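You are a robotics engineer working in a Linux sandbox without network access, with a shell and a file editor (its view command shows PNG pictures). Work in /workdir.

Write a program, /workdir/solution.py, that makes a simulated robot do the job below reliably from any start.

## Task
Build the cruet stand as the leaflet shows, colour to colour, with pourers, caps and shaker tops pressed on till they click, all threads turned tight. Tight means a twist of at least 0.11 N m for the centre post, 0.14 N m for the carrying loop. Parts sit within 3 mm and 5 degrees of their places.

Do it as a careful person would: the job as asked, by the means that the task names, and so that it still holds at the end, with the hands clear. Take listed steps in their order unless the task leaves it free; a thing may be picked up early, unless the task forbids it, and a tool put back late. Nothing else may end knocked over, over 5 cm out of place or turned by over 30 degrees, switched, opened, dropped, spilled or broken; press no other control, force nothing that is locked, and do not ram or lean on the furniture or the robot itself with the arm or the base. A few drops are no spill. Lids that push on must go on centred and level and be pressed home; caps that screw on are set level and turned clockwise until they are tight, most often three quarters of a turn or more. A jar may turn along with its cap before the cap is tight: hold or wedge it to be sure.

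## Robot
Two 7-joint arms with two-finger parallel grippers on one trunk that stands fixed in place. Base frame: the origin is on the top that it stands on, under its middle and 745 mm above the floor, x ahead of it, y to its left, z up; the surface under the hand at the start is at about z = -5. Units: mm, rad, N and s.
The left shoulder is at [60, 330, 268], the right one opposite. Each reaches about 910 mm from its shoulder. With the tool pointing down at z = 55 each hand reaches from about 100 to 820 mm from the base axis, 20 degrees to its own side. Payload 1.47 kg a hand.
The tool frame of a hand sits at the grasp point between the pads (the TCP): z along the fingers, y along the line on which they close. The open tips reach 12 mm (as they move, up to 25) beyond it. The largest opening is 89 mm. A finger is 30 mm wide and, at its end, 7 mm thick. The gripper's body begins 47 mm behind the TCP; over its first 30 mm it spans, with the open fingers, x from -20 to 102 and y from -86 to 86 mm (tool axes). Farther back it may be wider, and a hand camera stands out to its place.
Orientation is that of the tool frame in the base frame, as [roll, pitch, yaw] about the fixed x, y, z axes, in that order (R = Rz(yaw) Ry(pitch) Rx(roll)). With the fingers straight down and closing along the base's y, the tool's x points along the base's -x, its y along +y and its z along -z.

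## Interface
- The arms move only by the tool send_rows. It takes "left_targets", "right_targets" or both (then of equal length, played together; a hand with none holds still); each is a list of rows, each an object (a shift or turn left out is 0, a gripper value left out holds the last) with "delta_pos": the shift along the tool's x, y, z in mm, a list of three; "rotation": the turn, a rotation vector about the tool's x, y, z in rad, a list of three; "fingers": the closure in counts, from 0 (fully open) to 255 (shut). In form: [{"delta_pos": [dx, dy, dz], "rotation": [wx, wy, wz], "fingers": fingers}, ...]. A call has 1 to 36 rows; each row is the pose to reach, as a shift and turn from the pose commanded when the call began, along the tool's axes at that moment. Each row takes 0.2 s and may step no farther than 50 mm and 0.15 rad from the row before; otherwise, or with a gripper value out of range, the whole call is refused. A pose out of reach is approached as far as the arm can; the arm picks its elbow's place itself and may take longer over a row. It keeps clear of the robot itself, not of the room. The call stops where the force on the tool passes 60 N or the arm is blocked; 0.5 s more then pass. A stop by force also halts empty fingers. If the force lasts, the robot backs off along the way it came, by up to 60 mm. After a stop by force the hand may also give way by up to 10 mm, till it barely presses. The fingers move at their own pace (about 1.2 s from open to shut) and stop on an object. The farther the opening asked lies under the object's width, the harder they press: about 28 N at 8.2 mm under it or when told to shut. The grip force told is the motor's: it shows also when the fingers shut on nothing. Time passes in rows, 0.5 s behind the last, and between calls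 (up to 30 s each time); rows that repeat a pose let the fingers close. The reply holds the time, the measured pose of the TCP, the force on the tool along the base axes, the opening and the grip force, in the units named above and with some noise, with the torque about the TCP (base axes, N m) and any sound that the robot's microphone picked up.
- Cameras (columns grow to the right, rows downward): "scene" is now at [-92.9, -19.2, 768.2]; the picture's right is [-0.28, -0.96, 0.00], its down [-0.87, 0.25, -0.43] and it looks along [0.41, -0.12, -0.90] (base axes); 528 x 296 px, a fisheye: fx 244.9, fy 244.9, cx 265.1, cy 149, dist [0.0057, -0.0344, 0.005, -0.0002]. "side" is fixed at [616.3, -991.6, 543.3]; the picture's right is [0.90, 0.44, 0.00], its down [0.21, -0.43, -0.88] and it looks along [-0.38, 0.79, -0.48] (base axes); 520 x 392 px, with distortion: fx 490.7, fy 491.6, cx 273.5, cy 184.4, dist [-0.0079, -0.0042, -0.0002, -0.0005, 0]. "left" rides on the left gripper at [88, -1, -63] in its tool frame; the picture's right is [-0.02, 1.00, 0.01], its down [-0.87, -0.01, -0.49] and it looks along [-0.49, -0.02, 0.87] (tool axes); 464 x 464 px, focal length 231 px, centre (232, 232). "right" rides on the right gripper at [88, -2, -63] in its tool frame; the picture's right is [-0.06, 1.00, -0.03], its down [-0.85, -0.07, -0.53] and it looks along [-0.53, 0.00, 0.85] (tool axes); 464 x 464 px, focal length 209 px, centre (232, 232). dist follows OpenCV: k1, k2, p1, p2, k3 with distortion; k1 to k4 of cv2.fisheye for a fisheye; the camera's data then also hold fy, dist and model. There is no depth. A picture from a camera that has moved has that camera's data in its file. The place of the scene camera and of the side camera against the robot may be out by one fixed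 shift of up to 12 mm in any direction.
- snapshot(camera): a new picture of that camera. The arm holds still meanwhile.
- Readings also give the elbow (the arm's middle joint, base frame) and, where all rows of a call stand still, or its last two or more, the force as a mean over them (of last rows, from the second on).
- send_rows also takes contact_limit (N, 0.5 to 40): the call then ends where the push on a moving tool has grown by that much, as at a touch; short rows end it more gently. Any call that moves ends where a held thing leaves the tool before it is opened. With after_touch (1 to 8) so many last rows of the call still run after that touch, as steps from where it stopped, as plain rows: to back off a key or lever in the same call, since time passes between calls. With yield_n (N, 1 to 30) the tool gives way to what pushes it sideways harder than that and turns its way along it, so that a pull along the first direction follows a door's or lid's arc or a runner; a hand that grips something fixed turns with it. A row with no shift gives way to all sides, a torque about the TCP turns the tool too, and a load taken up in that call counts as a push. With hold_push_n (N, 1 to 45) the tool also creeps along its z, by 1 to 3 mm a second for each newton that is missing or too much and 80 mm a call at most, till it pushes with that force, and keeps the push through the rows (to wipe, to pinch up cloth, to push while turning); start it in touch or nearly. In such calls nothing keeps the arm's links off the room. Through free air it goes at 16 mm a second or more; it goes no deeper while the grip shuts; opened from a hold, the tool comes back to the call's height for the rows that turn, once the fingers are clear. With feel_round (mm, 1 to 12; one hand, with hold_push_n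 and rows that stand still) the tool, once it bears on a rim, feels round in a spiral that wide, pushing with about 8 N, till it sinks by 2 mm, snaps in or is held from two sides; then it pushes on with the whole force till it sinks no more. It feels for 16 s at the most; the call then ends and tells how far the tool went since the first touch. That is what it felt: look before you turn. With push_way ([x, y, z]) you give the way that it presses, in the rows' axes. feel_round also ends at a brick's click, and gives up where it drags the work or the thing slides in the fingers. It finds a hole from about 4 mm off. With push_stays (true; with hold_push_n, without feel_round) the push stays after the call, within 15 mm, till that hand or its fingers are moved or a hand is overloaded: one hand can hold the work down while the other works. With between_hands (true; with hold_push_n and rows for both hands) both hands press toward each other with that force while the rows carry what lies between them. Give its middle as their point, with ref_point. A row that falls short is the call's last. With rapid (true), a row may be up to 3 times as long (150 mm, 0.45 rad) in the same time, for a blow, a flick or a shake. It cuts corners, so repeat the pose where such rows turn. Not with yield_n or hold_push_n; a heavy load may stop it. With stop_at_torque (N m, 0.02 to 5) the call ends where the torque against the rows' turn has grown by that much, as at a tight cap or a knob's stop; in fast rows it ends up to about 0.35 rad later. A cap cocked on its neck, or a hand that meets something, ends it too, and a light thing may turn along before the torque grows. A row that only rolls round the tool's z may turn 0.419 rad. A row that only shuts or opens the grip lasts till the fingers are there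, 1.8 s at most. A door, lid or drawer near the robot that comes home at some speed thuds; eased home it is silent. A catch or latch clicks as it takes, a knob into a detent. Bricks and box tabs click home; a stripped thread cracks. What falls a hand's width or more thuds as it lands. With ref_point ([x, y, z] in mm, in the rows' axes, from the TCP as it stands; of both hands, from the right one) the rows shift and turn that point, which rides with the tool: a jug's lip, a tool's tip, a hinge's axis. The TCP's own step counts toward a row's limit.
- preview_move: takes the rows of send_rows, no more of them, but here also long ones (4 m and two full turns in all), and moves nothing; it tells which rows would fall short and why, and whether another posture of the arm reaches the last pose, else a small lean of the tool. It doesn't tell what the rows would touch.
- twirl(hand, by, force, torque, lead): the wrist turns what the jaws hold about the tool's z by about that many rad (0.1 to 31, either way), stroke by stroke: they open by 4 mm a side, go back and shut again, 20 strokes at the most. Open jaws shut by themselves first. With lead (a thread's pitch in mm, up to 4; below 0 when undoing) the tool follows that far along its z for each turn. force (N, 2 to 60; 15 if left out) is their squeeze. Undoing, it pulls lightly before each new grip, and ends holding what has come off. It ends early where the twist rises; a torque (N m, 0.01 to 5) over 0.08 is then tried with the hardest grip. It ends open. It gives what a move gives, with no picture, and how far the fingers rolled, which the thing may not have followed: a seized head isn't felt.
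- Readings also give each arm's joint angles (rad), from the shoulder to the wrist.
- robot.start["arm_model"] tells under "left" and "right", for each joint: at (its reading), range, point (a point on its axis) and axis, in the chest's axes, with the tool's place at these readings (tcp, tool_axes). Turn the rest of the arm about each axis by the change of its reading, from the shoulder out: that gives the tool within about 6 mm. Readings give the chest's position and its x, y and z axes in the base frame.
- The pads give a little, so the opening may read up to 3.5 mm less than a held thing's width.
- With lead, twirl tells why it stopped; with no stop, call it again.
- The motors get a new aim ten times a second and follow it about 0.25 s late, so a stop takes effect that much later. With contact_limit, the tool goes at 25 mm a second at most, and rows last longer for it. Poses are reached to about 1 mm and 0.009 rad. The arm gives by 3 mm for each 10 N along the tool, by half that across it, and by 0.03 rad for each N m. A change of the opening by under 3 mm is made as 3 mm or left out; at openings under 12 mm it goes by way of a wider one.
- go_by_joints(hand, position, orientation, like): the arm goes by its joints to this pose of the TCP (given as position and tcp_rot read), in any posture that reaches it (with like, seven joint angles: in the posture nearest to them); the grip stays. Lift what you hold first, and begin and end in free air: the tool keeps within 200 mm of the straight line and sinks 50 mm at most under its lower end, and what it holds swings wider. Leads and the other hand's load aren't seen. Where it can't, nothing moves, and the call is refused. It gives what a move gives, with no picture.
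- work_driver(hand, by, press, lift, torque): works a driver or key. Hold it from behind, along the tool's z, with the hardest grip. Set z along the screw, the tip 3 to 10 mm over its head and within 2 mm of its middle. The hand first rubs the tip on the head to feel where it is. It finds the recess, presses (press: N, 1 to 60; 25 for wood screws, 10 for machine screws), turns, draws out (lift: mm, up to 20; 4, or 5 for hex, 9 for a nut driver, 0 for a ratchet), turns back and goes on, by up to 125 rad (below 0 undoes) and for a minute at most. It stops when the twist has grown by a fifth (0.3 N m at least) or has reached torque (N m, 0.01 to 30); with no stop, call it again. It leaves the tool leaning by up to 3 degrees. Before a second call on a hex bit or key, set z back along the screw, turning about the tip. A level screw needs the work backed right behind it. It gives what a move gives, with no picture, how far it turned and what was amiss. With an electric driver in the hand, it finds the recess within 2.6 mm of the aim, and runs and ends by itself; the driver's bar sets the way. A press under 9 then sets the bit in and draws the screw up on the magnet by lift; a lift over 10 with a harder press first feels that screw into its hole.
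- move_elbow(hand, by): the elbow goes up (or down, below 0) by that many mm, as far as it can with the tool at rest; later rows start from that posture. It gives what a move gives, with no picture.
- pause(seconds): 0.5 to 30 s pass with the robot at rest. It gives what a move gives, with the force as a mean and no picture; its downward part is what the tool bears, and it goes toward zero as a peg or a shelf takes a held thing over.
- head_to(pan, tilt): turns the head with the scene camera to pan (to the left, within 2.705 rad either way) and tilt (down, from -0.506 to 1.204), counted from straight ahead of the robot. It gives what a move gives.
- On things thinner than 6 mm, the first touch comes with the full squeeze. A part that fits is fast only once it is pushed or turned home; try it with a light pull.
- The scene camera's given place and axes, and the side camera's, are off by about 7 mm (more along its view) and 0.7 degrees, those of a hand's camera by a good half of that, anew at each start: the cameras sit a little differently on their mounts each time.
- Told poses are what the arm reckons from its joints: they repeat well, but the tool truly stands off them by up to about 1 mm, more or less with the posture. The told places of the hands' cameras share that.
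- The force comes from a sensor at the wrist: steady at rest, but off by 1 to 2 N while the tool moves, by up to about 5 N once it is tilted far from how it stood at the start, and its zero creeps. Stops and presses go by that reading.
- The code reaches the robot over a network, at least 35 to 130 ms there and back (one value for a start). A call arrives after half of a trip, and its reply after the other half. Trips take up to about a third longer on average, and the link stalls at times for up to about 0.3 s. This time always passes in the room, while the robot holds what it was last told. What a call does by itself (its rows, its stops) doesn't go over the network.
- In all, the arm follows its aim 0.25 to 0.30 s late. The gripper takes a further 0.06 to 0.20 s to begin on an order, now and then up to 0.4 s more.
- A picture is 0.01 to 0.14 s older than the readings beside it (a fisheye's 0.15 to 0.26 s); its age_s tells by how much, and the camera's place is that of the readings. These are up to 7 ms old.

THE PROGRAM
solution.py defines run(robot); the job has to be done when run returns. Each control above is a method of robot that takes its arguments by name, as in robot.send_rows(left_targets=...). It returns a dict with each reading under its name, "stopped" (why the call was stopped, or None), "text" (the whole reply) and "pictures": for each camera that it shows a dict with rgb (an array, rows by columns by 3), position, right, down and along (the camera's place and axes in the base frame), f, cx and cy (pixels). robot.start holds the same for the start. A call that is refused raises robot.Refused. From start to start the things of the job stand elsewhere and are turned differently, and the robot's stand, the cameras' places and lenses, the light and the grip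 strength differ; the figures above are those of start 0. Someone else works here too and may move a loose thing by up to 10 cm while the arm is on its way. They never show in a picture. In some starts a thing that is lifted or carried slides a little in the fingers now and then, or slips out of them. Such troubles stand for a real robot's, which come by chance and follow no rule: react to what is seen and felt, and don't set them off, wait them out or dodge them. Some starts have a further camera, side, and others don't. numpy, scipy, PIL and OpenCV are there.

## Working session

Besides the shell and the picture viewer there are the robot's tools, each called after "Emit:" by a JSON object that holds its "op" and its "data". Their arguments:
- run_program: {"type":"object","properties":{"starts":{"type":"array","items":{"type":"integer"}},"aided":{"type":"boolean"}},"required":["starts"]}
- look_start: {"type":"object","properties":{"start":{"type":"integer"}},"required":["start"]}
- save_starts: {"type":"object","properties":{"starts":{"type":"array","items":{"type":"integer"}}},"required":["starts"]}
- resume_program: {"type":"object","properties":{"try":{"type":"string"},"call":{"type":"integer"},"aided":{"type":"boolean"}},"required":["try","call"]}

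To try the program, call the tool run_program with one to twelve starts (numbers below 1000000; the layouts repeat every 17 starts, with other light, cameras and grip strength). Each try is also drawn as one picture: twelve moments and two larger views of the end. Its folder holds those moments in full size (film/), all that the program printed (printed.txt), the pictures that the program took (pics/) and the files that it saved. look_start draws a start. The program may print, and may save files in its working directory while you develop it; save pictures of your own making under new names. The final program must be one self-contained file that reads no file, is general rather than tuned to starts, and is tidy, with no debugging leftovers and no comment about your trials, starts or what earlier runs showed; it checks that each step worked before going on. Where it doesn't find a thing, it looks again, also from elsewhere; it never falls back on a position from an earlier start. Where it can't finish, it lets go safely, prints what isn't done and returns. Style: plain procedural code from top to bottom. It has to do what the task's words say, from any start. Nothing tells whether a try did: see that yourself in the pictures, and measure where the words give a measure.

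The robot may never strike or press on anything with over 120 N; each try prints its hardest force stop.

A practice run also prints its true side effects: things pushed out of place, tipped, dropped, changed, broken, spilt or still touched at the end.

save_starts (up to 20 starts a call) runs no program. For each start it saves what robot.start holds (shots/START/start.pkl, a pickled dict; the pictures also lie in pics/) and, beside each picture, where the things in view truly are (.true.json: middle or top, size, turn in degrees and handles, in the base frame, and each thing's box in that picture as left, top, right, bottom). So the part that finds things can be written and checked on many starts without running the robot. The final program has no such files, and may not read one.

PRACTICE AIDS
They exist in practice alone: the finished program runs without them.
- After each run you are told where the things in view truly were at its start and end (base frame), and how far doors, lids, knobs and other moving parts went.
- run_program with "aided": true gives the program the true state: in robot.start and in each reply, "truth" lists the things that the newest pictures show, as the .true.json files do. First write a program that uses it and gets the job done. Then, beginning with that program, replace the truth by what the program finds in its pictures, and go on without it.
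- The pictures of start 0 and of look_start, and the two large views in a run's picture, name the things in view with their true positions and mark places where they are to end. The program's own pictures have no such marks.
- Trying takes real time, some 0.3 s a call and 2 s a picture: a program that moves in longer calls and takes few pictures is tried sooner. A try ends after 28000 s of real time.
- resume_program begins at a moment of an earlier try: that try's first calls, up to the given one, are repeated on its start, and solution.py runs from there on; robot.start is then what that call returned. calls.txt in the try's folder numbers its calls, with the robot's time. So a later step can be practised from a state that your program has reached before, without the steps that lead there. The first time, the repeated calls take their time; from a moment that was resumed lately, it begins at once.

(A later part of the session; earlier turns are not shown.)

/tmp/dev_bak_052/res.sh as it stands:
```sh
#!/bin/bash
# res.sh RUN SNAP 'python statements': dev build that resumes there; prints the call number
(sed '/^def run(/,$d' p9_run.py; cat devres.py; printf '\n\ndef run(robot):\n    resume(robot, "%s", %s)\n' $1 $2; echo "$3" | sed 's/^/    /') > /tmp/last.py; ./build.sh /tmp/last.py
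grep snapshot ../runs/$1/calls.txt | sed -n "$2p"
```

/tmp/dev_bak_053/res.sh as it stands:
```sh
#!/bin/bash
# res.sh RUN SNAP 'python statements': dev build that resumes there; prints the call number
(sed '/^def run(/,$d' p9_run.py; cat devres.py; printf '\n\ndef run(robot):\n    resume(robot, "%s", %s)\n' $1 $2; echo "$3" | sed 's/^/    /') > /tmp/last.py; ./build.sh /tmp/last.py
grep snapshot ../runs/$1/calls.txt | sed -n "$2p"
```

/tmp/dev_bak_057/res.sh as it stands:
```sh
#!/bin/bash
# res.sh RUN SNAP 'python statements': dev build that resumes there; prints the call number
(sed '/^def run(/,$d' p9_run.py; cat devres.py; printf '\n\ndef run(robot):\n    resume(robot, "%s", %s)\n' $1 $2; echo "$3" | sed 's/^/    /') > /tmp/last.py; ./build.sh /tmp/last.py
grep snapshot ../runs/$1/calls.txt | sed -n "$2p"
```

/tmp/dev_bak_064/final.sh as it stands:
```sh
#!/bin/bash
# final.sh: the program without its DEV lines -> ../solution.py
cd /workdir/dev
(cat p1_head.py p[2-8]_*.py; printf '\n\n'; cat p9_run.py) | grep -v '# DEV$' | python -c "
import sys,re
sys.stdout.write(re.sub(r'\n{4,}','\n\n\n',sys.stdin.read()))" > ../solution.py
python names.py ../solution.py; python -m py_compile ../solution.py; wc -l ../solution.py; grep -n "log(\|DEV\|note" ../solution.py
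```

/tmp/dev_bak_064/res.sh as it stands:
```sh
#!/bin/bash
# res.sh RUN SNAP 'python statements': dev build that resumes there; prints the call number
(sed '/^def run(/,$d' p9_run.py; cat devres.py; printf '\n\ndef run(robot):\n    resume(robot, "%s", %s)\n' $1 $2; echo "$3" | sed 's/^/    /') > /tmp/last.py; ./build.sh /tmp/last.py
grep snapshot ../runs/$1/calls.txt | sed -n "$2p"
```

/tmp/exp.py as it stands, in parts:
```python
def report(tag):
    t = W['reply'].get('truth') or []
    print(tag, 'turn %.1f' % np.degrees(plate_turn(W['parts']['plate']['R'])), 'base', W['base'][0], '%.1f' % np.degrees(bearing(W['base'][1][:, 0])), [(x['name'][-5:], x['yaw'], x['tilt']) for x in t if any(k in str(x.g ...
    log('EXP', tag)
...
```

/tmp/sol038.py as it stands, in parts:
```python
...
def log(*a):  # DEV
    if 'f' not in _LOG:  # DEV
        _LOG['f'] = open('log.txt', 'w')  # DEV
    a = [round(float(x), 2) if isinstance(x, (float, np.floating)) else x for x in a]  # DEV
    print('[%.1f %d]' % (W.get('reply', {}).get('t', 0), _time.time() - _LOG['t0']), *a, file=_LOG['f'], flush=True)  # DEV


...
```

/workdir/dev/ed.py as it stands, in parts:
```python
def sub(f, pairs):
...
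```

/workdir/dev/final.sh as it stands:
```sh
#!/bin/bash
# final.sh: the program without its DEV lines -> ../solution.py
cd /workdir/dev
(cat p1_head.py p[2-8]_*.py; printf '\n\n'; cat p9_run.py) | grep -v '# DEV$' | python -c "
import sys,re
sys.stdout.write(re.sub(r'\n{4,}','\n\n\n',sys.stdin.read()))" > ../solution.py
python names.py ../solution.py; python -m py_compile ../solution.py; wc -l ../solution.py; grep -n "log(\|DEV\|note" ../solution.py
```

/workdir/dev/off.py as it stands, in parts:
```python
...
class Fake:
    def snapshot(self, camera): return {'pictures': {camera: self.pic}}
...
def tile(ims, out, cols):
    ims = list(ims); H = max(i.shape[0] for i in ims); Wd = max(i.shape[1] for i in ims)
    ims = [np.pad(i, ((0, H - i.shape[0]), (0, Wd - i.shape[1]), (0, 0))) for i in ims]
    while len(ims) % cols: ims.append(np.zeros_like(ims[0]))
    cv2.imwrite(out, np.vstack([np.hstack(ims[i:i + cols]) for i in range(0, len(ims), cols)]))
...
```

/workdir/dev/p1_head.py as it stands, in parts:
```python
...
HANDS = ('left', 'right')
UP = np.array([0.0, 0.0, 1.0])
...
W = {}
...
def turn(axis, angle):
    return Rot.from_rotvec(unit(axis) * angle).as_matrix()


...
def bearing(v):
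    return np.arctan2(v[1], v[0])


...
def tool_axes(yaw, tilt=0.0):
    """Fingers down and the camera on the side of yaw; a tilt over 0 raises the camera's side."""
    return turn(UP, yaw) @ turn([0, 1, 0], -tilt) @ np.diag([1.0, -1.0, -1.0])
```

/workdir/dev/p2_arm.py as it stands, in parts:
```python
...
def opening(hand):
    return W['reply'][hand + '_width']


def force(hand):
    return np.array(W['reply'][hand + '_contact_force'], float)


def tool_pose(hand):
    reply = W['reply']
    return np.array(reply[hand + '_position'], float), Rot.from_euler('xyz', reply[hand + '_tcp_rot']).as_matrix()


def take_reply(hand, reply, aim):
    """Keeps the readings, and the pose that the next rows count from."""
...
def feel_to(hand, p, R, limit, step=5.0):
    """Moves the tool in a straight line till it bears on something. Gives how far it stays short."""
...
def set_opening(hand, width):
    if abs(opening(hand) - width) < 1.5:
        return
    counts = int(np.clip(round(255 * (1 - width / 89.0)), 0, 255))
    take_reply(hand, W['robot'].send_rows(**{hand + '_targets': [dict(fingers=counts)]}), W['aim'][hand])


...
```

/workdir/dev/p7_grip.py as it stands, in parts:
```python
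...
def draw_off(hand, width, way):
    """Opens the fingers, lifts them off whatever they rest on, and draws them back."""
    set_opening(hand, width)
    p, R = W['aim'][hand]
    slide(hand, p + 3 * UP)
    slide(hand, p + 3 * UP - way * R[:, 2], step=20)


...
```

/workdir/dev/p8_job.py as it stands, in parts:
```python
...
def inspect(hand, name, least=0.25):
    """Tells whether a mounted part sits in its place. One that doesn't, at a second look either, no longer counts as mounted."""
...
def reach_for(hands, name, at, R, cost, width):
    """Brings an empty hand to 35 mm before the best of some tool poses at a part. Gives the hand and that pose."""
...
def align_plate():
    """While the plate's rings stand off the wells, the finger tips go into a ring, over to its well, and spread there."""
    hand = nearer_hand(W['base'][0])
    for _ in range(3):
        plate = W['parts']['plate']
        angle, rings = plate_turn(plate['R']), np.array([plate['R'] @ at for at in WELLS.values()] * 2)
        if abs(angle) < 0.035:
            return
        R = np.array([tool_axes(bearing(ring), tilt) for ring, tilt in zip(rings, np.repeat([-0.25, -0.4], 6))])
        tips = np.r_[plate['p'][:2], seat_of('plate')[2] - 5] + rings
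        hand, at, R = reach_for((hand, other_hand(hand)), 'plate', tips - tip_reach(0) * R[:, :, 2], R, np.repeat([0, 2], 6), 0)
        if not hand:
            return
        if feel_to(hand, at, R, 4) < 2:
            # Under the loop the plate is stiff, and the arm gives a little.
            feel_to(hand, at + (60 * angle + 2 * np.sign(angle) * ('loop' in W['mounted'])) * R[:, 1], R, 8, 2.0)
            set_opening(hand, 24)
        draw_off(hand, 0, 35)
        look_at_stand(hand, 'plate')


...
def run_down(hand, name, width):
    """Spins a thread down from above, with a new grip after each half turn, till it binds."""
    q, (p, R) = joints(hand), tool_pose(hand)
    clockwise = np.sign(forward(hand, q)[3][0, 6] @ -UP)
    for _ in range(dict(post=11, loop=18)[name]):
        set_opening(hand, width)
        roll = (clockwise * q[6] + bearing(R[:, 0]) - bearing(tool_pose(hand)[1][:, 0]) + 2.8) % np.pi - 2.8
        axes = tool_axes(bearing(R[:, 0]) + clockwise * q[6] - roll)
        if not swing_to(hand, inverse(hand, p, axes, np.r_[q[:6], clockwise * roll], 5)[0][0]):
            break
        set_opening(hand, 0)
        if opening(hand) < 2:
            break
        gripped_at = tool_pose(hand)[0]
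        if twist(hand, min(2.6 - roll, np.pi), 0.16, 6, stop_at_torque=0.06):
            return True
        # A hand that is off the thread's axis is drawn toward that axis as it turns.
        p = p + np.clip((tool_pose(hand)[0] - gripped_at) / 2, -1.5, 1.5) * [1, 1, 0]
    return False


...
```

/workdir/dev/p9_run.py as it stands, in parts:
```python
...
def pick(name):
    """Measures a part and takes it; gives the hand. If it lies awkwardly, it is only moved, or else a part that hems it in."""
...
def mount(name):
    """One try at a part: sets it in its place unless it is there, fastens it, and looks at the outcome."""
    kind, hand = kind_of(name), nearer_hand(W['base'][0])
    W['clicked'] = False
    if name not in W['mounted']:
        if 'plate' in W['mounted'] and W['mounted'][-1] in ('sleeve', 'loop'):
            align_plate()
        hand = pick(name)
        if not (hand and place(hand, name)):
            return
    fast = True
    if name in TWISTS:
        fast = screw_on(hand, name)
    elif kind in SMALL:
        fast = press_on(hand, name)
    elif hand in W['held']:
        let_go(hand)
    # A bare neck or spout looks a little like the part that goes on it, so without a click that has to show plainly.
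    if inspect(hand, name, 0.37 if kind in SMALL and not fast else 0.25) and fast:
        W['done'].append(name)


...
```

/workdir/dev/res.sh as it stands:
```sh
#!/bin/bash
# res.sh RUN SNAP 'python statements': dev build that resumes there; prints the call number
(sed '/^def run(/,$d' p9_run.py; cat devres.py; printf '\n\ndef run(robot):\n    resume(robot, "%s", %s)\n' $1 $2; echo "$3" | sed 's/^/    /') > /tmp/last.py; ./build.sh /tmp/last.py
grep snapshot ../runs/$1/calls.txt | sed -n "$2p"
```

```bash
cd /workdir/dev; cat > /tmp/sweep.py <<'E'
def yaws_now(hand):
    r = W['robot'].snapshot(camera='scene'); t = r.get('truth') or []
    d = {x['name'][-5:]: x['yaw'] for x in t if any(k in x['name'] for k in ('post', 'loop', 'plate', 'sleeve'))}
    if len(d) < 4:
        t = W['robot'].snapshot(camera=hand).get('truth') or []
        d.update({x['name'][-5:]: x['yaw'] for x in t if any(k in x['name'] for k in ('post', 'loop', 'plate', 'sleeve'))})
    return d
def sweep(hand, steps):
    part = W['parts']['loop']
    yaws = bearing(part['R'][:, 1]) + np.array([0, np.pi])
    R = np.array([tool_axes(yaw) for yaw in yaws])
    hand, at, R = reach_for((hand,), 'loop', np.tile(part['p'] + 47 * UP, (len(R), 1)), R, 0 * yaws, 53)
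    if feel_to(hand, at, R, 5) < 4:
        idle = W['reply'][hand + '_wrist_torque'][2]
        set_opening(hand, 0)
        for a in steps:
            down = -W['aim'][hand][1][2]
            rows = [dict(rotation=(down * a * (k + 1) / 2).tolist()) for k in range(2)]
            take_reply(hand, W['robot'].send_rows(**{hand + '_targets': rows}, hold_push_n=12, push_way=down.tolist()), None)
            T = W['reply'][hand + '_wrist_torque'][2] - idle
            print('  %.2f hand %.1f T %.2f' % (a, np.degrees(bearing(tool_pose(hand)[1][:, 0])), T), *yaws_now(hand).values())
            if T > 0.36: break
    draw_off(hand, 53, 70)
E
cat /tmp/exp1.py /tmp/sweep.py - > /tmp/exp.py <<'E'
align_plate(); report('old align')
inspect('right', 'loop')
sweep('right', [0.04] * 10)
inspect('right', 'loop'); report('tight')
sweep('right', [-0.06] * 12 + [0.06] * 18)
inspect('right', 'loop'); report('tight')
E
./res.sh 064_start454 60 "$(cat /tmp/exp.py)"
```

```text
unused: ['survey', '_copy', 'build']
289 604.5 s snapshot
```

Emit:
{"op": "resume_program", "data": {"try": "064_start454", "call": 289, "aided": true}}

```text
start 454: the program ran to its end; ended at 727 s after 120 calls; force stops 0; side effects: none; picture: runs/070_start454/film.png
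truly, at the start (base frame, mm): ring plate middle [457.0, 140.0, 14.0], turned -156.0 degrees; wooden sleeve middle [480.0, -91.0, 45.0], turned -35.0 degrees; soy cruet middle [362.0, 389.0, 12.0], turned 5.0 degrees; vinegar cruet middle [666.0, -431.0, 12.0], turned 94.0 degrees; chilli cruet middle [435.0, 251.0, 51.0], turned -126.0 degrees; sesame cruet middle [488.0, -565.0, 51.0], turned -158.0 degrees; pepper shaker middle [538.0, -323.0, 39.0], turned -154.0 degrees; spice shaker middle [491.0, -470.0, 39.0], turned -3.0 degrees; centre post middle [371.0, 30.0, 72.0], turned 153.0 degrees; carrying loop middle [508.0, -251.0, 9.0], turned 16.0 degrees; black pourer middle [116.0, -515.0, 5.0], turned -64.0 degrees; black spout cap middle [117.0, 169.0, 2.0], turned -76.0 degrees; blue pourer middle [119.0, 23.0, 5.0], turned -73.0 degrees; blue spout cap middle [332.0, -448.0, 10.0], turned -11.0 degrees; red pourer middle [167.0, -581.0, 5.0], turned 166.0 degrees; red spout cap middle [211.0, 189.0, 10.0], turned -50.0 degrees
truly, at the end (base frame, mm): ring plate middle [336.0, -132.0, 52.0], turned -152.0 degrees; wooden sleeve middle [337.0, -131.0, 103.0], turned -56.0 degrees; soy cruet middle [362.0, 389.0, 12.0], turned 5.0 degrees; vinegar cruet middle [666.0, -431.0, 12.0], turned 94.0 degrees; chilli cruet middle [435.0, 252.0, 51.0], turned -126.0 degrees; sesame cruet middle [489.0, -565.0, 51.0], turned -158.0 degrees; pepper shaker middle [538.0, -323.0, 39.0], turned -154.0 degrees; spice shaker middle [491.0, -470.0, 39.0], turned -3.0 degrees; centre post middle [337.0, -131.0, 84.0], turned 155.0 degrees; carrying loop middle [337.0, -131.0, 176.0], turned 173.0 degrees; black pourer middle [116.0, -515.0, 5.0], turned -64.0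 degrees; black spout cap middle [117.0, 169.0, 2.0], turned -76.0 degrees; blue pourer middle [119.0, 23.0, 5.0], turned -73.0 degrees; blue spout cap middle [333.0, -445.0, 10.0], turned 76.0 degrees; red pourer middle [167.0, -581.0, 5.0], turned 166.0 degrees; red spout cap middle [209.0, 187.0, 10.0], turned -138.0 degrees
start turn -5.1 base [ 335.24 -132.52   17.04] 3.6 [('plate', -152.0, 0), ('leeve', -56.0, 0), (' post', 155.0, 0), (' loop', -178.0, 0)]
old align turn -0.8 base [ 334.99 -132.24   17.04] 3.5 [('plate', -147.0, 0), ('leeve', -52.0, 0), (' post', 159.0, 0), (' loop', -173.0, 0)]
  0.04 hand -169.7 T 0.17 -144.0 -48.0 163.0 -170.0
  0.04 hand -172.1 T 0.17 -146.0 -50.0 161.0 -172.0
  0.04 hand -174.4 T 0.19 -148.0 -52.0 159.0 -174.0
  0.04 hand -176.7 T 0.19 -150.0 -55.0 157.0 -176.0
  0.04 hand -178.7 T 0.25 -152.0 -56.0 155.0 -178.0
  0.04 hand 179.1 T 0.28 -152.0 -56.0 155.0 179.0
  0.04 hand 176.9 T 0.35 -152.0 -56.0 155.0 177.0
  0.04 hand 174.6 T 0.39 -152.0 -56.0 155.0 175.0
tight turn -5.4 base [ 335.73 -131.93   17.04] 3.4 [('plate', -152.0, 0), ('leeve', -56.0, 0), (' post', 155.0, 0), (' loop', 175.0, 0)]
  -0.06 hand -178.2 T -0.19 -145.0 -50.0 161.0 -178.0
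  -0.06 hand -174.9 T -0.16 -142.0 -46.0 165.0 -175.0
  -0.06 hand -171.2 T -0.14 -138.0 -43.0 168.0 -171.0
  -0.06 hand -167.9 T -0.12 -135.0 -40.0 172.0 -168.0
  -0.06 hand -164.4 T -0.11 -132.0 -36.0 175.0 -164.0
  -0.06 hand -160.8 T -0.07 -128.0 -33.0 179.0 -161.0
  -0.06 hand -157.1 T -0.05 -124.0 -29.0 -178.0 -157.0
  -0.06 hand -154.0 T -0.03 -121.0 -26.0 -175.0 -154.0
  -0.06 hand -150.3 T -0.03 -118.0 -22.0 -171.0 -150.0
  -0.06 hand -147.0 T -0.04 -114.0 -19.0 -168.0 -147.0
  -0.06 hand -143.5 T -0.03 -111.0 -15.0 -164.0 -143.0
  -0.06 hand -140.2 T -0.03 -108.0 -12.0 -161.0 -140.0
  0.06 hand -143.5 T 0.02 -111.0 -15.0 -164.0 -143.0
  0.06 hand -146.8 T -0.04 -114.0 -19.0 -167.0 -147.0
  0.06 hand -150.1 T 0.01 -117.0 -22.0 -171.0 -150.0
  0.06 hand -153.4 T 0.02 -121.0 -25.0 -174.0 -153.0
  0.06 hand -157.0 T 0.02 -124.0 -29.0 -178.0 -157.0
  0.06 hand -160.4 T 0.05 -128.0 -32.0 179.0 -160.0
  0.06 hand -163.8 T 0.07 -131.0 -36.0 176.0 -164.0
  0.06 hand -167.3 T 0.10 -135.0 -39.0 172.0 -167.0
  0.06 hand -170.8 T 0.11 -138.0 -42.0 169.0 -171.0
  0.06 hand -174.0 T 0.15 -141.0 -46.0 166.0 -174.0
  0.06 hand -177.4 T 0.17 -145.0 -49.0 162.0 -177.0
  0.06 hand 179.1 T 0.19 -148.0 -52.0 159.0 179.0
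  0.06 hand 175.8 T 0.18 -151.0 -56.0 156.0 176.0
  0.06 hand 172.6 T 0.40 -152.0 -56.0 155.0 173.0
tight turn -5.4 base [ 336.64 -130.97   17.04] 3.6 [('plate', -152.0, 0), ('leeve', -56.0, 0), (' post', 155.0, 0), (' loop', 173.0, 0)]
```

```bash
cd /workdir/dev; cat > /tmp/exp.py <<'E'
for c in ('left', 'scene'):
    print([(x['name'], x['yaw'], x['centre']) for x in W['robot'].snapshot(camera=c)['truth'] if any(k in x['name'] for k in ('post', 'loop', 'plate', 'sleeve'))])
E
./res.sh 066_start506 60 "$(cat /tmp/exp.py)"; grep -v "snap \|w 88" ../runs/068_start506/log.txt | grep "e None\|EXP\|twist\|w 53.* 0\.[0-9]$" | cut -c1-150 | head -50
```

```text
unused: ['build', 'survey', '_copy']
249 434.5 s snapshot
[634.6 6] EXP start
[646.3 19]    . left [312.3 275.6 193.8] e None F [-8.2  2.8 14.8] T [-0.11  0.23 -0.1 ] w 7.2 27.4
[647.5 24]    . left [312.3 275.5 193.8] e None F [-6.9  2.4 12.7] T [-0.09  0.16 -0.05] w 7.2 28.0
[648.8 29]    . left [312.5 275.6 193.8] e None F [-7.3 -0.5 14.6] T [-0.1   0.22 -0.02] w 6.8 27.5
[650.0 34]    . left [312.6 275.6 193.8] e None F [-6.8 -0.1 14.6] T [-0.09  0.29 -0.02] w 6.8 27.7
[659.6 47] EXP eased
[685.3 75] EXP aligned
[698.0 90]    . left [313.1 275.6 193.8] e None F [ 0.   1.  -0.3] T [-0.13 -0.04 -0.03] w 6.8 27.8 stopped in row 4 (left hand): the torque grew by t
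[702.3 97]    . left [313.5 275.2 193.9] e None F [-8.7  3.  16.9] T [-0.07  0.28  0.08] w 7.2 28.0
[702.3 97] twist 0.08
[703.4 100]    . left [313.5 275.2 193.8] e None F [-6.9  2.4 13. ] T [-0.12  0.14  0.1 ] w 7.2 28.2
[703.4 100] twist 0.1
[704.4 103]    . left [313.7 275.2 193.8] e None F [-7.5  2.6 14.7] T [-0.08  0.17  0.11] w 7.2 28.9
[704.4 103] twist 0.11
[705.5 107]    . left [313.7 275.1 193.8] e None F [-7.4  2.6 14.7] T [-0.01  0.21  0.12] w 7.2 28.4
[705.5 107] twist 0.12
[706.5 110]    . left [313.9 275.1 193.7] e None F [-7.6  2.6 14.9] T [-0.1   0.2   0.13] w 7.2 28.1
[706.5 110] twist 0.13
[707.6 112]    . left [313.8 275.1 193.7] e None F [-4.   1.1 14.5] T [-0.08  0.35  0.13] w 7.2 27.7
[707.6 112] twist 0.13
[708.7 115]    . left [313.9 275.1 193.6] e None F [-5.8  1.2 17.4] T [-0.04  0.26  0.33] w 7.2 27.5
[708.7 115] twist 0.33
[718.7 128] EXP tight
[730.8 143]    . left [313.9 275.1 193.6] e None F [-4.9  4.7 13.6] T [-0.07  0.2  -0.06] w 7.2 27.6
[732.1 149]    . left [313.9 275.1 193.6] e None F [-4.8  4.8 14. ] T [-0.11  0.25 -0.02] w 6.8 27.5
[733.3 154]    . left [313.9 275.2 193.6] e None F [-5.2  5.2 14.1] T [-0.12  0.21 -0.02] w 6.8 27.6
[734.6 160]    . left [314.  275.2 193.6] e None F [-5.1  5.3 14.1] T [-0.12  0.21 -0.02] w 6.8 28.6
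[744.4 173] EXP eased
[744.4 173] EXP aligned
[758.0 190]    . left [314.5 274.8 194.7] e None F [-0.2  0.8 -0.2] T [-0.18  0.02 -0.05] w 6.8 27.9 stopped in row 6 (left hand): the torque grew by 
[759.7 193]    . left [314.6 274.8 194.7] e [0.1 0.  0. ] F [ 0.5  0.9 -0.4] T [-0.13  0.04  0.01] w 53.2 0.0
[762.6 199]    . left [315.  274.7 194.5] e None F [-8.8  3.1 16.9] T [-0.09  0.24  0.11] w 6.8 28.1
[762.6 199] twist 0.1
[763.6 202]    . left [315.  274.5 194.5] e None F [-6.4  3.6 12.7] T [-0.08  0.24  0.12] w 6.8 27.6
[763.6 202] twist 0.11
[764.7 205]    . left [315.1 274.8 194.4] e None F [-6.8  0.4 14.5] T [-0.09  0.26  0.13] w 7.2 28.0
[764.7 205] twist 0.12
[765.7 208]    . left [315.1 274.6 194.4] e None F [-7.   2.  14.2] T [-0.02  0.29  0.13] w 7.2 27.9
[765.7 208] twist 0.12
[766.8 211]    . left [315.2 274.7 194.4] e None F [-7.7  0.4 16.2] T [-0.07  0.25  0.14] w 7.2 27.6
[766.8 211] twist 0.13
[767.8 214]    . left [315.2 274.7 194.3] e None F [-7.4 -0.4 16.1] T [-0.05  0.24  0.36] w 7.2 27.6
[767.8 214] twist 0.35
[769.9 218]    . left [315.  274.7 194.2] e [-0.2  0.  -0.1] F [ 0.5  0.6 -0.5] T [-0.09  0.03  0.  ] w 53.2 0.0
[770.8 219]    . left [314.9 274.6 188.8] e [-0.3 -0.1 -8.5] F [ 0.6  0.9 -0.3] T [-0.13  0.04  0.01] w 53.2 0.2
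[772.2 220]    . left [314.5 275.5 258.5] e [-0.5   0.49 -8.8 ] F [ 0.6  0.8 -0.6] T [-0.12  0.06  0.  ] w 53.2 0.1
[773.4 221]    . left [313.9 276.  233.3] e [0.37 0.36 0.05] F [ 0.6  1.  -0.4] T [-0.14  0.06  0.03] w 53.2 0.0
[777.0 227] EXP tight
[788.4 239]    . left [315.1 274.8 193.2] e None F [-9.7  2.8 17. ] T [-0.12  0.31 -0.11] w 7.2 27.7
[789.8 244]    . left [315.2 275.2 193.3] e None F [-6.5  2.1 11.8] T [-0.06  0.33 -0.05] w 7.2 28.0
```

Emit:
{"op": "resume_program", "data": {"try": "065_start506", "call": 257, "aided": true}}

```text
start 506: the program ran to its end; ended at 442 s after 2 calls; force stops 0; side effects: none; picture: runs/071_start506/film.png
truly, at the start (base frame, mm): ring plate middle [442.0, 616.0, 12.0], turned -41.0 degrees; wooden sleeve middle [524.0, 105.0, 44.0], turned -11.0 degrees; soy cruet middle [304.0, 564.0, 50.0], turned -2.0 degrees; vinegar cruet middle [442.0, 101.0, 50.0], turned 89.0 degrees; chilli cruet middle [455.0, 43.0, 50.0], turned -142.0 degrees; sesame cruet middle [507.0, -149.0, 50.0], turned 136.0 degrees; pepper shaker middle [335.0, 44.0, 38.0], turned 61.0 degrees; spice shaker middle [281.0, 708.0, 38.0], turned -162.0 degrees; centre post middle [340.0, 449.0, 71.0], turned 104.0 degrees; carrying loop middle [498.0, 379.0, 8.0], turned 72.0 degrees; black pourer middle [256.0, -165.0, 12.0], turned -158.0 degrees; black spout cap middle [99.0, 565.0, 1.0], turned -172.0 degrees; blue pourer middle [173.0, 453.0, 12.0], turned 93.0 degrees; blue spout cap middle [173.0, -89.0, 1.0], turned -69.0 degrees; red pourer middle [230.0, 27.0, 12.0], turned 136.0 degrees; red spout cap middle [33.0, 567.0, 1.0], turned -86.0 degrees
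truly, at the end (base frame, mm): ring plate middle [310.0, 277.0, 51.0], turned 155.0 degrees; wooden sleeve middle [310.0, 276.0, 102.0], turned 30.0 degrees; soy cruet middle [304.0, 564.0, 50.0], turned -2.0 degrees; vinegar cruet middle [443.0, 101.0, 50.0], turned 89.0 degrees; chilli cruet middle [455.0, 43.0, 50.0], turned -142.0 degrees; sesame cruet middle [507.0, -149.0, 50.0], turned 136.0 degrees; pepper shaker middle [335.0, 44.0, 38.0], turned 61.0 degrees; spice shaker middle [281.0, 708.0, 38.0], turned -162.0 degrees; centre post middle [309.0, 276.0, 83.0], turned 13.0 degrees; carrying loop middle [309.0, 276.0, 181.0], turned -13.0 degrees; black pourer middle [255.0, -163.0, 12.0], turned 118.0 degrees; black spout cap middle [99.0, 565.0, 1.0], turned -172.0 degrees; blue pourer middle [171.0, 453.0, 12.0], turned -177.0 degrees; blue spout cap middle [173.0, -89.0, 1.0], turned -69.0 degrees; red pourer middle [228.0, 25.0, 12.0], turned -129.0 degrees; red spout cap middle [33.0, 567.0, 1.0], turned -86.0 degrees
[('ring plate', 155.0, [310.0, 277.0, 51.0]), ('wooden sleeve', 30.0, [310.0, 276.0, 102.0]), ('centre post', 13.0, [309.0, 276.0, 83.0]), ('carrying loop', -13.0, [309.0, 276.0, 181.0])]
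[('ring plate', 155.0, [310.0, 277.0, 51.0]), ('wooden sleeve', 30.0, [310.0, 276.0, 102.0]), ('centre post', 13.0, [309.0, 276.0, 83.0]), ('carrying loop', -13.0, [309.0, 276.0, 181.0])]
```

```bash
cd /workdir/dev; sed -n 258,329p ../runs/065_start506/calls.txt | awk '{printf "%s:%s:%s  ", $1,$2,substr($4,1,4); if (NR%4==0) print ""}'; cat ed.py; python - <<'E'
from ed import sub
sub('p8_job.py', '''    """Spins a thread down from above, with a new grip after each half turn, till it binds."""''',
'''    """Spins a thread down from above, with a new grip after each half turn. True once it binds.

    The loop's six turns take a second round, so the plate is looked at and set right just before the loop clamps it."""''')
sub('p8_job.py', "for _ in range(dict(post=11, loop=18)[name]):", "for _ in range(11):")
sub('p8_job.py', "            # Under the loop the plate is stiff, and the arm gives a little.", "            # Under the tight loop the plate is stiff, and the arm gives a little.")
sub('p8_job.py', "('loop' in W['mounted'])) * R[:, 1]", "('loop' in W['done'])) * R[:, 1]")
sub('p9_run.py', """    if name not in W['mounted']:
        if 'plate' in W['mounted'] and W['mounted'][-1] in ('sleeve', 'loop'):
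            align_plate()
        hand = pick(name)""", """    if 'plate' in W['mounted'] and W['mounted'][-1] in ('sleeve', 'loop'):
        align_plate()
    if name not in W['mounted']:
        hand = pick(name)""")
E
diff /tmp/dev_bak_064/p8_job.py p8_job.py; diff /tmp/dev_bak_064/p9_run.py p9_run.py
python - <<'E'
import glob,collections
C=collections.Counter()
for f in sorted(glob.glob('/workdir/runs/0[4-6]*/log.txt')):
    step=None;n=0
    for l in open(f):
        w=l.split()
        if len(w)>3 and w[2]=='==': step=w[3]; n=0
        if step=='loop' and 'e None' in l:
            n+=1
            if 'torque grew' in l: C[(n)]+=1; step=None
print(C)
E
```

```text
258:442.6:send  259:444.3:go_b  260:445.9:go_b  261:447.9:send  
262:448.8:go_b  263:450.6:send  264:454.7:send  265:456.6:send  
266:460.5:go_b  267:462.3:send  268:467.0:send  269:469.1:send  
270:472.9:go_b  271:474.8:send  272:479.8:send  273:481.9:send  
274:485.7:go_b  275:487.4:send  276:493.2:send  277:495.1:send  
278:498.9:go_b  279:500.8:send  280:506.6:send  281:508.5:send  
282:512.3:go_b  283:514.2:send  284:519.7:send  285:521.7:send  
286:525.6:go_b  287:527.4:send  288:534.1:send  289:536.2:send  
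290:540.0:go_b  291:541.9:send  292:547.3:send  293:549.4:send  
294:553.2:go_b  295:555.1:send  296:560.5:send  297:562.6:send  
298:566.4:go_b  299:568.3:send  300:573.0:send  301:575.0:send  
302:578.9:go_b  303:580.7:send  304:587.0:send  305:589.1:send  
306:592.9:go_b  307:594.8:send  308:599.8:send  309:601.9:send  
310:605.7:go_b  311:607.6:send  312:609.5:send  313:611.2:send  
314:613.0:send  315:614.1:send  316:615.1:send  317:616.2:send  
318:617.2:send  319:618.3:send  320:619.4:send  321:620.4:send  
322:622.9:send  323:623.8:send  324:625.2:send  325:627.1:go_b  
326:628.8:send  327:628.9:snap  328:630.9:go_b  329:631.0:snap  
def sub(f, pairs):
    s=open(f).read()
    for a,b in pairs:
        if isinstance(a,tuple):
            i=s.index(a[0]); j=s.index(a[1],i) if a[1] else len(s); s=s[:i]+b+s[j:]
        else:
            assert s.count(a)==1,(f,a,s.count(a)); s=s.replace(a,b)
    open(f,'w').write(s)
Counter({13: 28, 12: 14})Traceback (most recent call last):
  File "<stdin>", line 2, in <module>
TypeError: sub() takes 2 positional arguments but 3 were given
```

```bash
cd /workdir/dev; diff -q /tmp/dev_bak_064/p8_job.py p8_job.py; diff -q /tmp/dev_bak_064/p9_run.py p9_run.py; python - <<'E'
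from ed import sub
sub('p8_job.py', [('''    """Spins a thread down from above, with a new grip after each half turn, till it binds."""''',
'''    """Spins a thread down from above, with a new grip after each half turn. True once it binds.

    The loop's six turns take a second round, so the plate is looked at and set right just before the loop clamps it."""'''),
("for _ in range(dict(post=11, loop=18)[name]):", "for _ in range(11):"),
("            # Under the loop the plate is stiff, and the arm gives a little.", "            # Under the tight loop the plate is stiff, and the arm gives a little."),
("('loop' in W['mounted'])) * R[:, 1]", "('loop' in W['done'])) * R[:, 1]")])
sub('p9_run.py', [("""    if name not in W['mounted']:
        if 'plate' in W['mounted'] and W['mounted'][-1] in ('sleeve', 'loop'):
            align_plate()
        hand = pick(name)""", """    if 'plate' in W['mounted'] and W['mounted'][-1] in ('sleeve', 'loop'):
        align_plate()
    if name not in W['mounted']:
        hand = pick(name)""")])
E
diff /tmp/dev_bak_064/p8_job.py p8_job.py; diff /tmp/dev_bak_064/p9_run.py p9_run.py
(sed -n '1,4p' /tmp/exp0.py; cat <<'E'
for h in HANDS: W['aim'][h] = tool_pose(h); W['trail'][h] = []
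W['done'].remove('loop')
draw_off('left', 53, 70)
print(inspect('left', 'loop')); report('after 11 strokes')
mount('loop'); report('second round'); print(W['done'])
for name in ('orange shaker', 'green shaker'):
    mount(name); report(name)
print(W['done'])
E
) > /tmp/exp.py; ./res.sh 066_start506 63 "$(cat /tmp/exp.py)"
```

```text
226,227c226,227
<             # Under the loop the plate is stiff, and the arm gives a little.
<             feel_to(hand, at + (60 * angle + 2 * np.sign(angle) * ('loop' in W['mounted'])) * R[:, 1], R, 8, 2.0)
---
>             # Under the tight loop the plate is stiff, and the arm gives a little.
>             feel_to(hand, at + (60 * angle + 2 * np.sign(angle) * ('loop' in W['done'])) * R[:, 1], R, 8, 2.0)
285c285,287
<     """Spins a thread down from above, with a new grip after each half turn, till it binds."""
---
>     """Spins a thread down from above, with a new grip after each half turn. True once it binds.
> 
>     The loop's six turns take a second round, so the plate is looked at and set right just before the loop clamps it."""
288c290
<     for _ in range(dict(post=11, loop=18)[name]):
---
>     for _ in range(11):
60a61,62
>     if 'plate' in W['mounted'] and W['mounted'][-1] in ('sleeve', 'loop'):
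>         align_plate()
62,63d63
<         if 'plate' in W['mounted'] and W['mounted'][-1] in ('sleeve', 'loop'):
<             align_plate()
unused: ['_copy', 'build', 'survey']
318 625.4 s snapshot
```

Emit:
{"op": "resume_program", "data": {"try": "065_start506", "call": 305, "aided": true}}

```text
start 506: the program ran to its end; ended at 835 s after 157 calls; force stops 0; side effects: none; picture: runs/072_start506/film.png
truly, at the start (base frame, mm): ring plate middle [442.0, 616.0, 12.0], turned -41.0 degrees; wooden sleeve middle [524.0, 105.0, 44.0], turned -11.0 degrees; soy cruet middle [304.0, 564.0, 50.0], turned -2.0 degrees; vinegar cruet middle [442.0, 101.0, 50.0], turned 89.0 degrees; chilli cruet middle [455.0, 43.0, 50.0], turned -142.0 degrees; sesame cruet middle [507.0, -149.0, 50.0], turned 136.0 degrees; pepper shaker middle [335.0, 44.0, 38.0], turned 61.0 degrees; spice shaker middle [281.0, 708.0, 38.0], turned -162.0 degrees; centre post middle [340.0, 449.0, 71.0], turned 104.0 degrees; carrying loop middle [498.0, 379.0, 8.0], turned 72.0 degrees; black pourer middle [256.0, -165.0, 12.0], turned -158.0 degrees; black spout cap middle [99.0, 565.0, 1.0], turned -172.0 degrees; blue pourer middle [173.0, 453.0, 12.0], turned 93.0 degrees; blue spout cap middle [173.0, -89.0, 1.0], turned -69.0 degrees; red pourer middle [230.0, 27.0, 12.0], turned 136.0 degrees; red spout cap middle [33.0, 567.0, 1.0], turned -86.0 degrees
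truly, at the end (base frame, mm): ring plate middle [312.0, 273.0, 52.0], turned 156.0 degrees; wooden sleeve middle [312.0, 273.0, 102.0], turned 38.0 degrees; soy cruet middle [305.0, 564.0, 50.0], turned -2.0 degrees; vinegar cruet middle [443.0, 101.0, 50.0], turned 89.0 degrees; chilli cruet middle [455.0, 43.0, 50.0], turned -142.0 degrees; sesame cruet middle [507.0, -149.0, 50.0], turned 136.0 degrees; pepper shaker middle [263.0, 238.0, 50.0], turned 76.0 degrees; spice shaker middle [258.0, 298.0, 50.0], turned 120.0 degrees; centre post middle [312.0, 273.0, 83.0], turned 32.0 degrees; carrying loop middle [312.0, 273.0, 175.0], turned -13.0 degrees; black pourer middle [255.0, -163.0, 12.0], turned 118.0 degrees; black spout cap middle [99.0, 565.0, 1.0], turned -172.0 degrees; blue pourer middle [171.0, 453.0, 12.0], turned -177.0 degrees; blue spout cap middle [173.0, -89.0, 1.0], turned -69.0 degrees; red pourer middle [228.0, 25.0, 12.0], turned -129.0 degrees; red spout cap middle [33.0, 567.0, 1.0], turned -86.0 degrees
True
after 11 strokes turn 24.1 base [311.5  276.02  16.88] 5.1 [('plate', 179.0, 1), ('leeve', 54.0, 1), (' post', 30.0, 0), (' loop', -149.0, 0)]
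second round turn -17.4 base [312.44 273.01  16.88] 5.1 [('plate', 138.0, 0), ('leeve', 19.0, 0), (' post', 13.0, 0), (' loop', -31.0, 0)]
['post', 'plate', 'sleeve', 'loop']
orange shaker turn 1.4 base [312.37 272.88  16.88] 5.2 [('plate', 156.0, 0), ('leeve', 38.0, 0), (' post', 32.0, 0), (' loop', -13.0, 0)]
green shaker turn 1.1 base [312.37 272.88  16.88] 5.2 [('plate', 156.0, 0), ('leeve', 38.0, 0), (' post', 32.0, 0), (' loop', -13.0, 0)]
['post', 'plate', 'sleeve', 'loop', 'orange shaker', 'green shaker']
```

```bash
cd /workdir/dev; head -14 ../runs/072_start506/log.txt | cut -c1-170
(sed -n '1,4p' /tmp/exp0.py; sed -n '1,7p' /tmp/sweep.py; cat <<'E'
for h in HANDS: W['aim'][h] = tool_pose(h); W['trail'][h] = []
plain = take_reply
def told(hand, reply, aim):
    r = plain(hand, reply, aim)
    print(tool_pose(hand)[0], '%.0f' % np.degrees(bearing(tool_pose(hand)[1][:, 0])), 'w', opening(hand), 'F', force(hand), 'T', reply[hand + '_wrist_torque'], *yaws_now(hand).values())
    return r
globals()['take_reply'] = told
print(run_down('left', 'loop', 53), run_down('left', 'loop', 53))
E
) > /tmp/exp.py; ./res.sh 066_start506 63 "$(cat /tmp/exp.py)"
```

```text
[590.0 276]    . left [311.2 275.7 198.9] e [ 0.  0. -3.] F [ 0.2  0.9 -0.8] T [-0.14 -0.01  0.01] w 52.4 0.1
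[591.5 278]    . left [311.  275.6 269.3] e [-0.04  0.04 -2.6 ] F [ 0.6  0.6 -0.4] T [-0.09  0.03  0.  ] w 52.4 0.1
[593.0 279]    . left [311.9 276.7 233.1] e [-0.07 -0.01 -0.15] F [ 0.1  0.7 -0.7] T [-0.09 -0.04 -0.01] w 52.4 0.1
[594.4 280]    . left [311.9 276.7 232.9] e [-0.07 -0.01 -0.35] F [ 0.4  0.8 -0.7] T [-0.1   0.01  0.01] w 88.4 0.0
[594.4 281]    snap 1 left
[596.9 283]    . left [368.1 374.3 163.6] e [-0.04  0.3  -0.12] F [0.3 0.6 0. ] T [-0.04 -0.02  0.  ] w 88.4 0.2
[596.9 284]    snap 2 left
[596.9 284] base 0.44 [-0.2  -0.23 -0.37] 5.13
[596.9 285] plate 0.77 [ 0.39  0.79 30.46] -90.75
[596.9 286] INSPECT loop 0.36 [-0.28  0.5  -0.51] 0.68 [1, 2]
[596.9 286] EXP after 11 strokes
[601.3 289]    . left [367.9 374.  163.5] e [-0.24  0.   -0.22] F [0.3 0.8 0. ] T [-0.06 -0.03  0.01] w 0.0 23.2
[603.7 291]    . left [291.3 488.6 450.4] e [0.22 0.26 0.35] F [ 0.1  1.  -0.3] T [-0.14 -0.02  0.01] w 0.0 22.7
[605.8 293]    . left [347.9 211.1  99.5] e [-0.48 -0.57  0.06] F [ 0.1  1.  -0.3] T [-0.14 -0.02  0.03] w 0.0 22.2
unused: ['_copy', 'build', 'survey']
318 625.4 s snapshot
```

Emit:
{"op": "resume_program", "data": {"try": "065_start506", "call": 261, "aided": true}}

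```text
start 506: the program ran to its end; ended at 619 s after 102 calls; force stops 0; side effects: cruets loop is still touched; picture: runs/073_start506/film.png
truly, at the start (base frame, mm): ring plate middle [442.0, 616.0, 12.0], turned -41.0 degrees; wooden sleeve middle [524.0, 105.0, 44.0], turned -11.0 degrees; soy cruet middle [304.0, 564.0, 50.0], turned -2.0 degrees; vinegar cruet middle [442.0, 101.0, 50.0], turned 89.0 degrees; chilli cruet middle [455.0, 43.0, 50.0], turned -142.0 degrees; sesame cruet middle [507.0, -149.0, 50.0], turned 136.0 degrees; pepper shaker middle [335.0, 44.0, 38.0], turned 61.0 degrees; spice shaker middle [281.0, 708.0, 38.0], turned -162.0 degrees; centre post middle [340.0, 449.0, 71.0], turned 104.0 degrees; carrying loop middle [498.0, 379.0, 8.0], turned 72.0 degrees; black pourer middle [256.0, -165.0, 12.0], turned -158.0 degrees; black spout cap middle [99.0, 565.0, 1.0], turned -172.0 degrees; blue pourer middle [173.0, 453.0, 12.0], turned 93.0 degrees; blue spout cap middle [173.0, -89.0, 1.0], turned -69.0 degrees; red pourer middle [230.0, 27.0, 12.0], turned 136.0 degrees; red spout cap middle [33.0, 567.0, 1.0], turned -86.0 degrees
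truly, at the end (base frame, mm): ring plate middle [312.0, 276.0, 52.0], turned 178.0 degrees; wooden sleeve middle [312.0, 275.0, 102.0], turned 53.0 degrees; soy cruet middle [304.0, 564.0, 50.0], turned -2.0 degrees; vinegar cruet middle [443.0, 101.0, 50.0], turned 89.0 degrees; chilli cruet middle [455.0, 43.0, 50.0], turned -142.0 degrees; sesame cruet middle [507.0, -149.0, 50.0], turned 136.0 degrees; pepper shaker middle [335.0, 44.0, 38.0], turned 61.0 degrees; spice shaker middle [281.0, 708.0, 38.0], turned -162.0 degrees; centre post middle [311.0, 276.0, 83.0], turned 29.0 degrees; carrying loop middle [312.0, 276.0, 175.0], turned 1.0 degrees; black pourer middle [255.0, -163.0, 12.0], turned 118.0 degrees; black spout cap middle [99.0, 565.0, 1.0], turned -172.0 degrees; blue pourer middle [171.0, 453.0, 12.0], turned -177.0 degrees; blue spout cap middle [173.0, -89.0, 1.0], turned -69.0 degrees; red pourer middle [228.0, 25.0, 12.0], turned -129.0 degrees; red spout cap middle [33.0, 567.0, 1.0], turned -86.0 degrees
 53.2 F [ 0.   0.7 -0.5] T [-0.11, -0.03, 0.01] 179.0 54.0 30.0 31.0
[310.4 276.2 200.2] 32 w 6.8 F [ 0.1  0.8 -0.4] T [-0.11, -0.01, 0.0] 179.0 54.0 30.0 31.0
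[311.2 276.1 199.6] -149 w 6.8 F [-3.8  1.8  6.3] T [-0.08, 0.14, 0.02] 179.0 54.0 30.0 -149.0
[311.2 276.1 199.6] -149 w 53.2 F [ 0.4  0.6 -0.3] T [-0.07, 0.03, 0.01] 179.0 54.0 30.0 -149.0
[311.1 275.9 200. ] 31 w 53.2 F [ 0.5  1.  -0.4] T [-0.12, 0.04, 0.0] 179.0 54.0 30.0 -149.0
[311.  276.  199.6] 31 w 6.8 F [ 0.3  0.8 -0.4] T [-0.11, -0.02, 0.02] 179.0 54.0 30.0 -149.0
[310.9 275.9 199. ] -149 w 6.8 F [-4.1  1.2  6.6] T [-0.06, 0.07, 0.03] 179.0 54.0 30.0 31.0
[310.9 276.  199. ] -149 w 52.4 F [ 0.5  0.8 -0.5] T [-0.11, 0.03, 0.01] 179.0 54.0 30.0 31.0
[311.4 276.1 200.1] 31 w 52.4 F [ 0.4  0.7 -0.4] T [-0.09, 0.02, 0.01] 179.0 54.0 30.0 31.0
[311.2 276.3 199.8] 31 w 6.8 F [-0.2  1.9 -0.4] T [-0.07, 0.03, 0.0] 179.0 54.0 30.0 31.0
[311.  275.6 199.1] -149 w 6.8 F [-4.1  2.1  6. ] T [-0.05, 0.11, 0.02] 179.0 54.0 30.0 -148.0
[311.  275.6 199.1] -149 w 53.2 F [ 0.3  0.6 -0.7] T [-0.08, 0.0, 0.01] 179.0 54.0 30.0 -148.0
[310.7 275.4 199.7] 32 w 53.2 F [ 0.3  0.6 -0.6] T [-0.08, 0.01, 0.01] 179.0 54.0 30.0 -148.0
[310.6 275.6 199.5] 32 w 6.8 F [-0.2  1.3 -0.6] T [-0.09, 0.0, 0.02] 179.0 54.0 30.0 -148.0
[311.5 275.9 198.9] -149 w 6.8 F [-0.9  2.6  5.5] T [-0.1, 0.1, 0.02] 179.0 54.0 30.0 31.0
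[311.5 276.1 198.9] -149 w 52.8 F [ 0.1  0.8 -0.6] T [-0.11, -0.03, 0.01] 179.0 54.0 30.0 31.0
[311.1 275.6 200.3] 32 w 52.8 F [ 0.3  0.8 -0.3] T [-0.12, 0.0, 0.01] 179.0 54.0 30.0 31.0
[310.9 275.7 199.9] 32 w 6.8 F [-0.1  1.3 -0.4] T [-0.11, 0.0, 0.03] 179.0 54.0 30.0 32.0
[311.6 276.1 199.2] -149 w 6.8 F [-3.   1.1  4.2] T [-0.1, 0.07, 0.02] 179.0 54.0 30.0 -149.0
[311.6 276.1 199.2] -149 w 53.6 F [ 0.2  0.9 -0.6] T [-0.12, -0.02, 0.0] 179.0 54.0 30.0 -149.0
[311.6 276.1 198.9] 31 w 53.6 F [ 0.   0.9 -0.4] T [-0.13, -0.05, 0.01] 179.0 54.0 30.0 -149.0
[311.6 276.2 198.7] 31 w 6.8 F [ 0.1  1.1 -0.5] T [-0.13, -0.05, 0.0] 179.0 54.0 30.0 -149.0
[311.5 275.8 198.3] -149 w 6.8 F [-4.4  0.8  5.1] T [-0.11, 0.04, 0.02] 179.0 54.0 30.0 32.0
[311.3 275.8 198.2] -149 w 52.4 F [ 0.   0.7 -0.2] T [-0.1, -0.05, 0.01] 179.0 54.0 30.0 32.0
[311.  275.8 199.5] 32 w 52.4 F [ 0.3  0.8 -0.5] T [-0.12, 0.01, 0.01] 179.0 54.0 30.0 32.0
[311.1 275.8 199.6] 32 w 6.8 F [ 0.5  0.4 -0.6] T [-0.13, -0.01, 0.0] 179.0 54.0 30.0 31.0
[311.4 275.7 199.5] 1 w 6.8 F [-0.6  1.   0.3] T [-0.13, -0.02, -0.03] 178.0 53.0 29.0 1.0
False True
```

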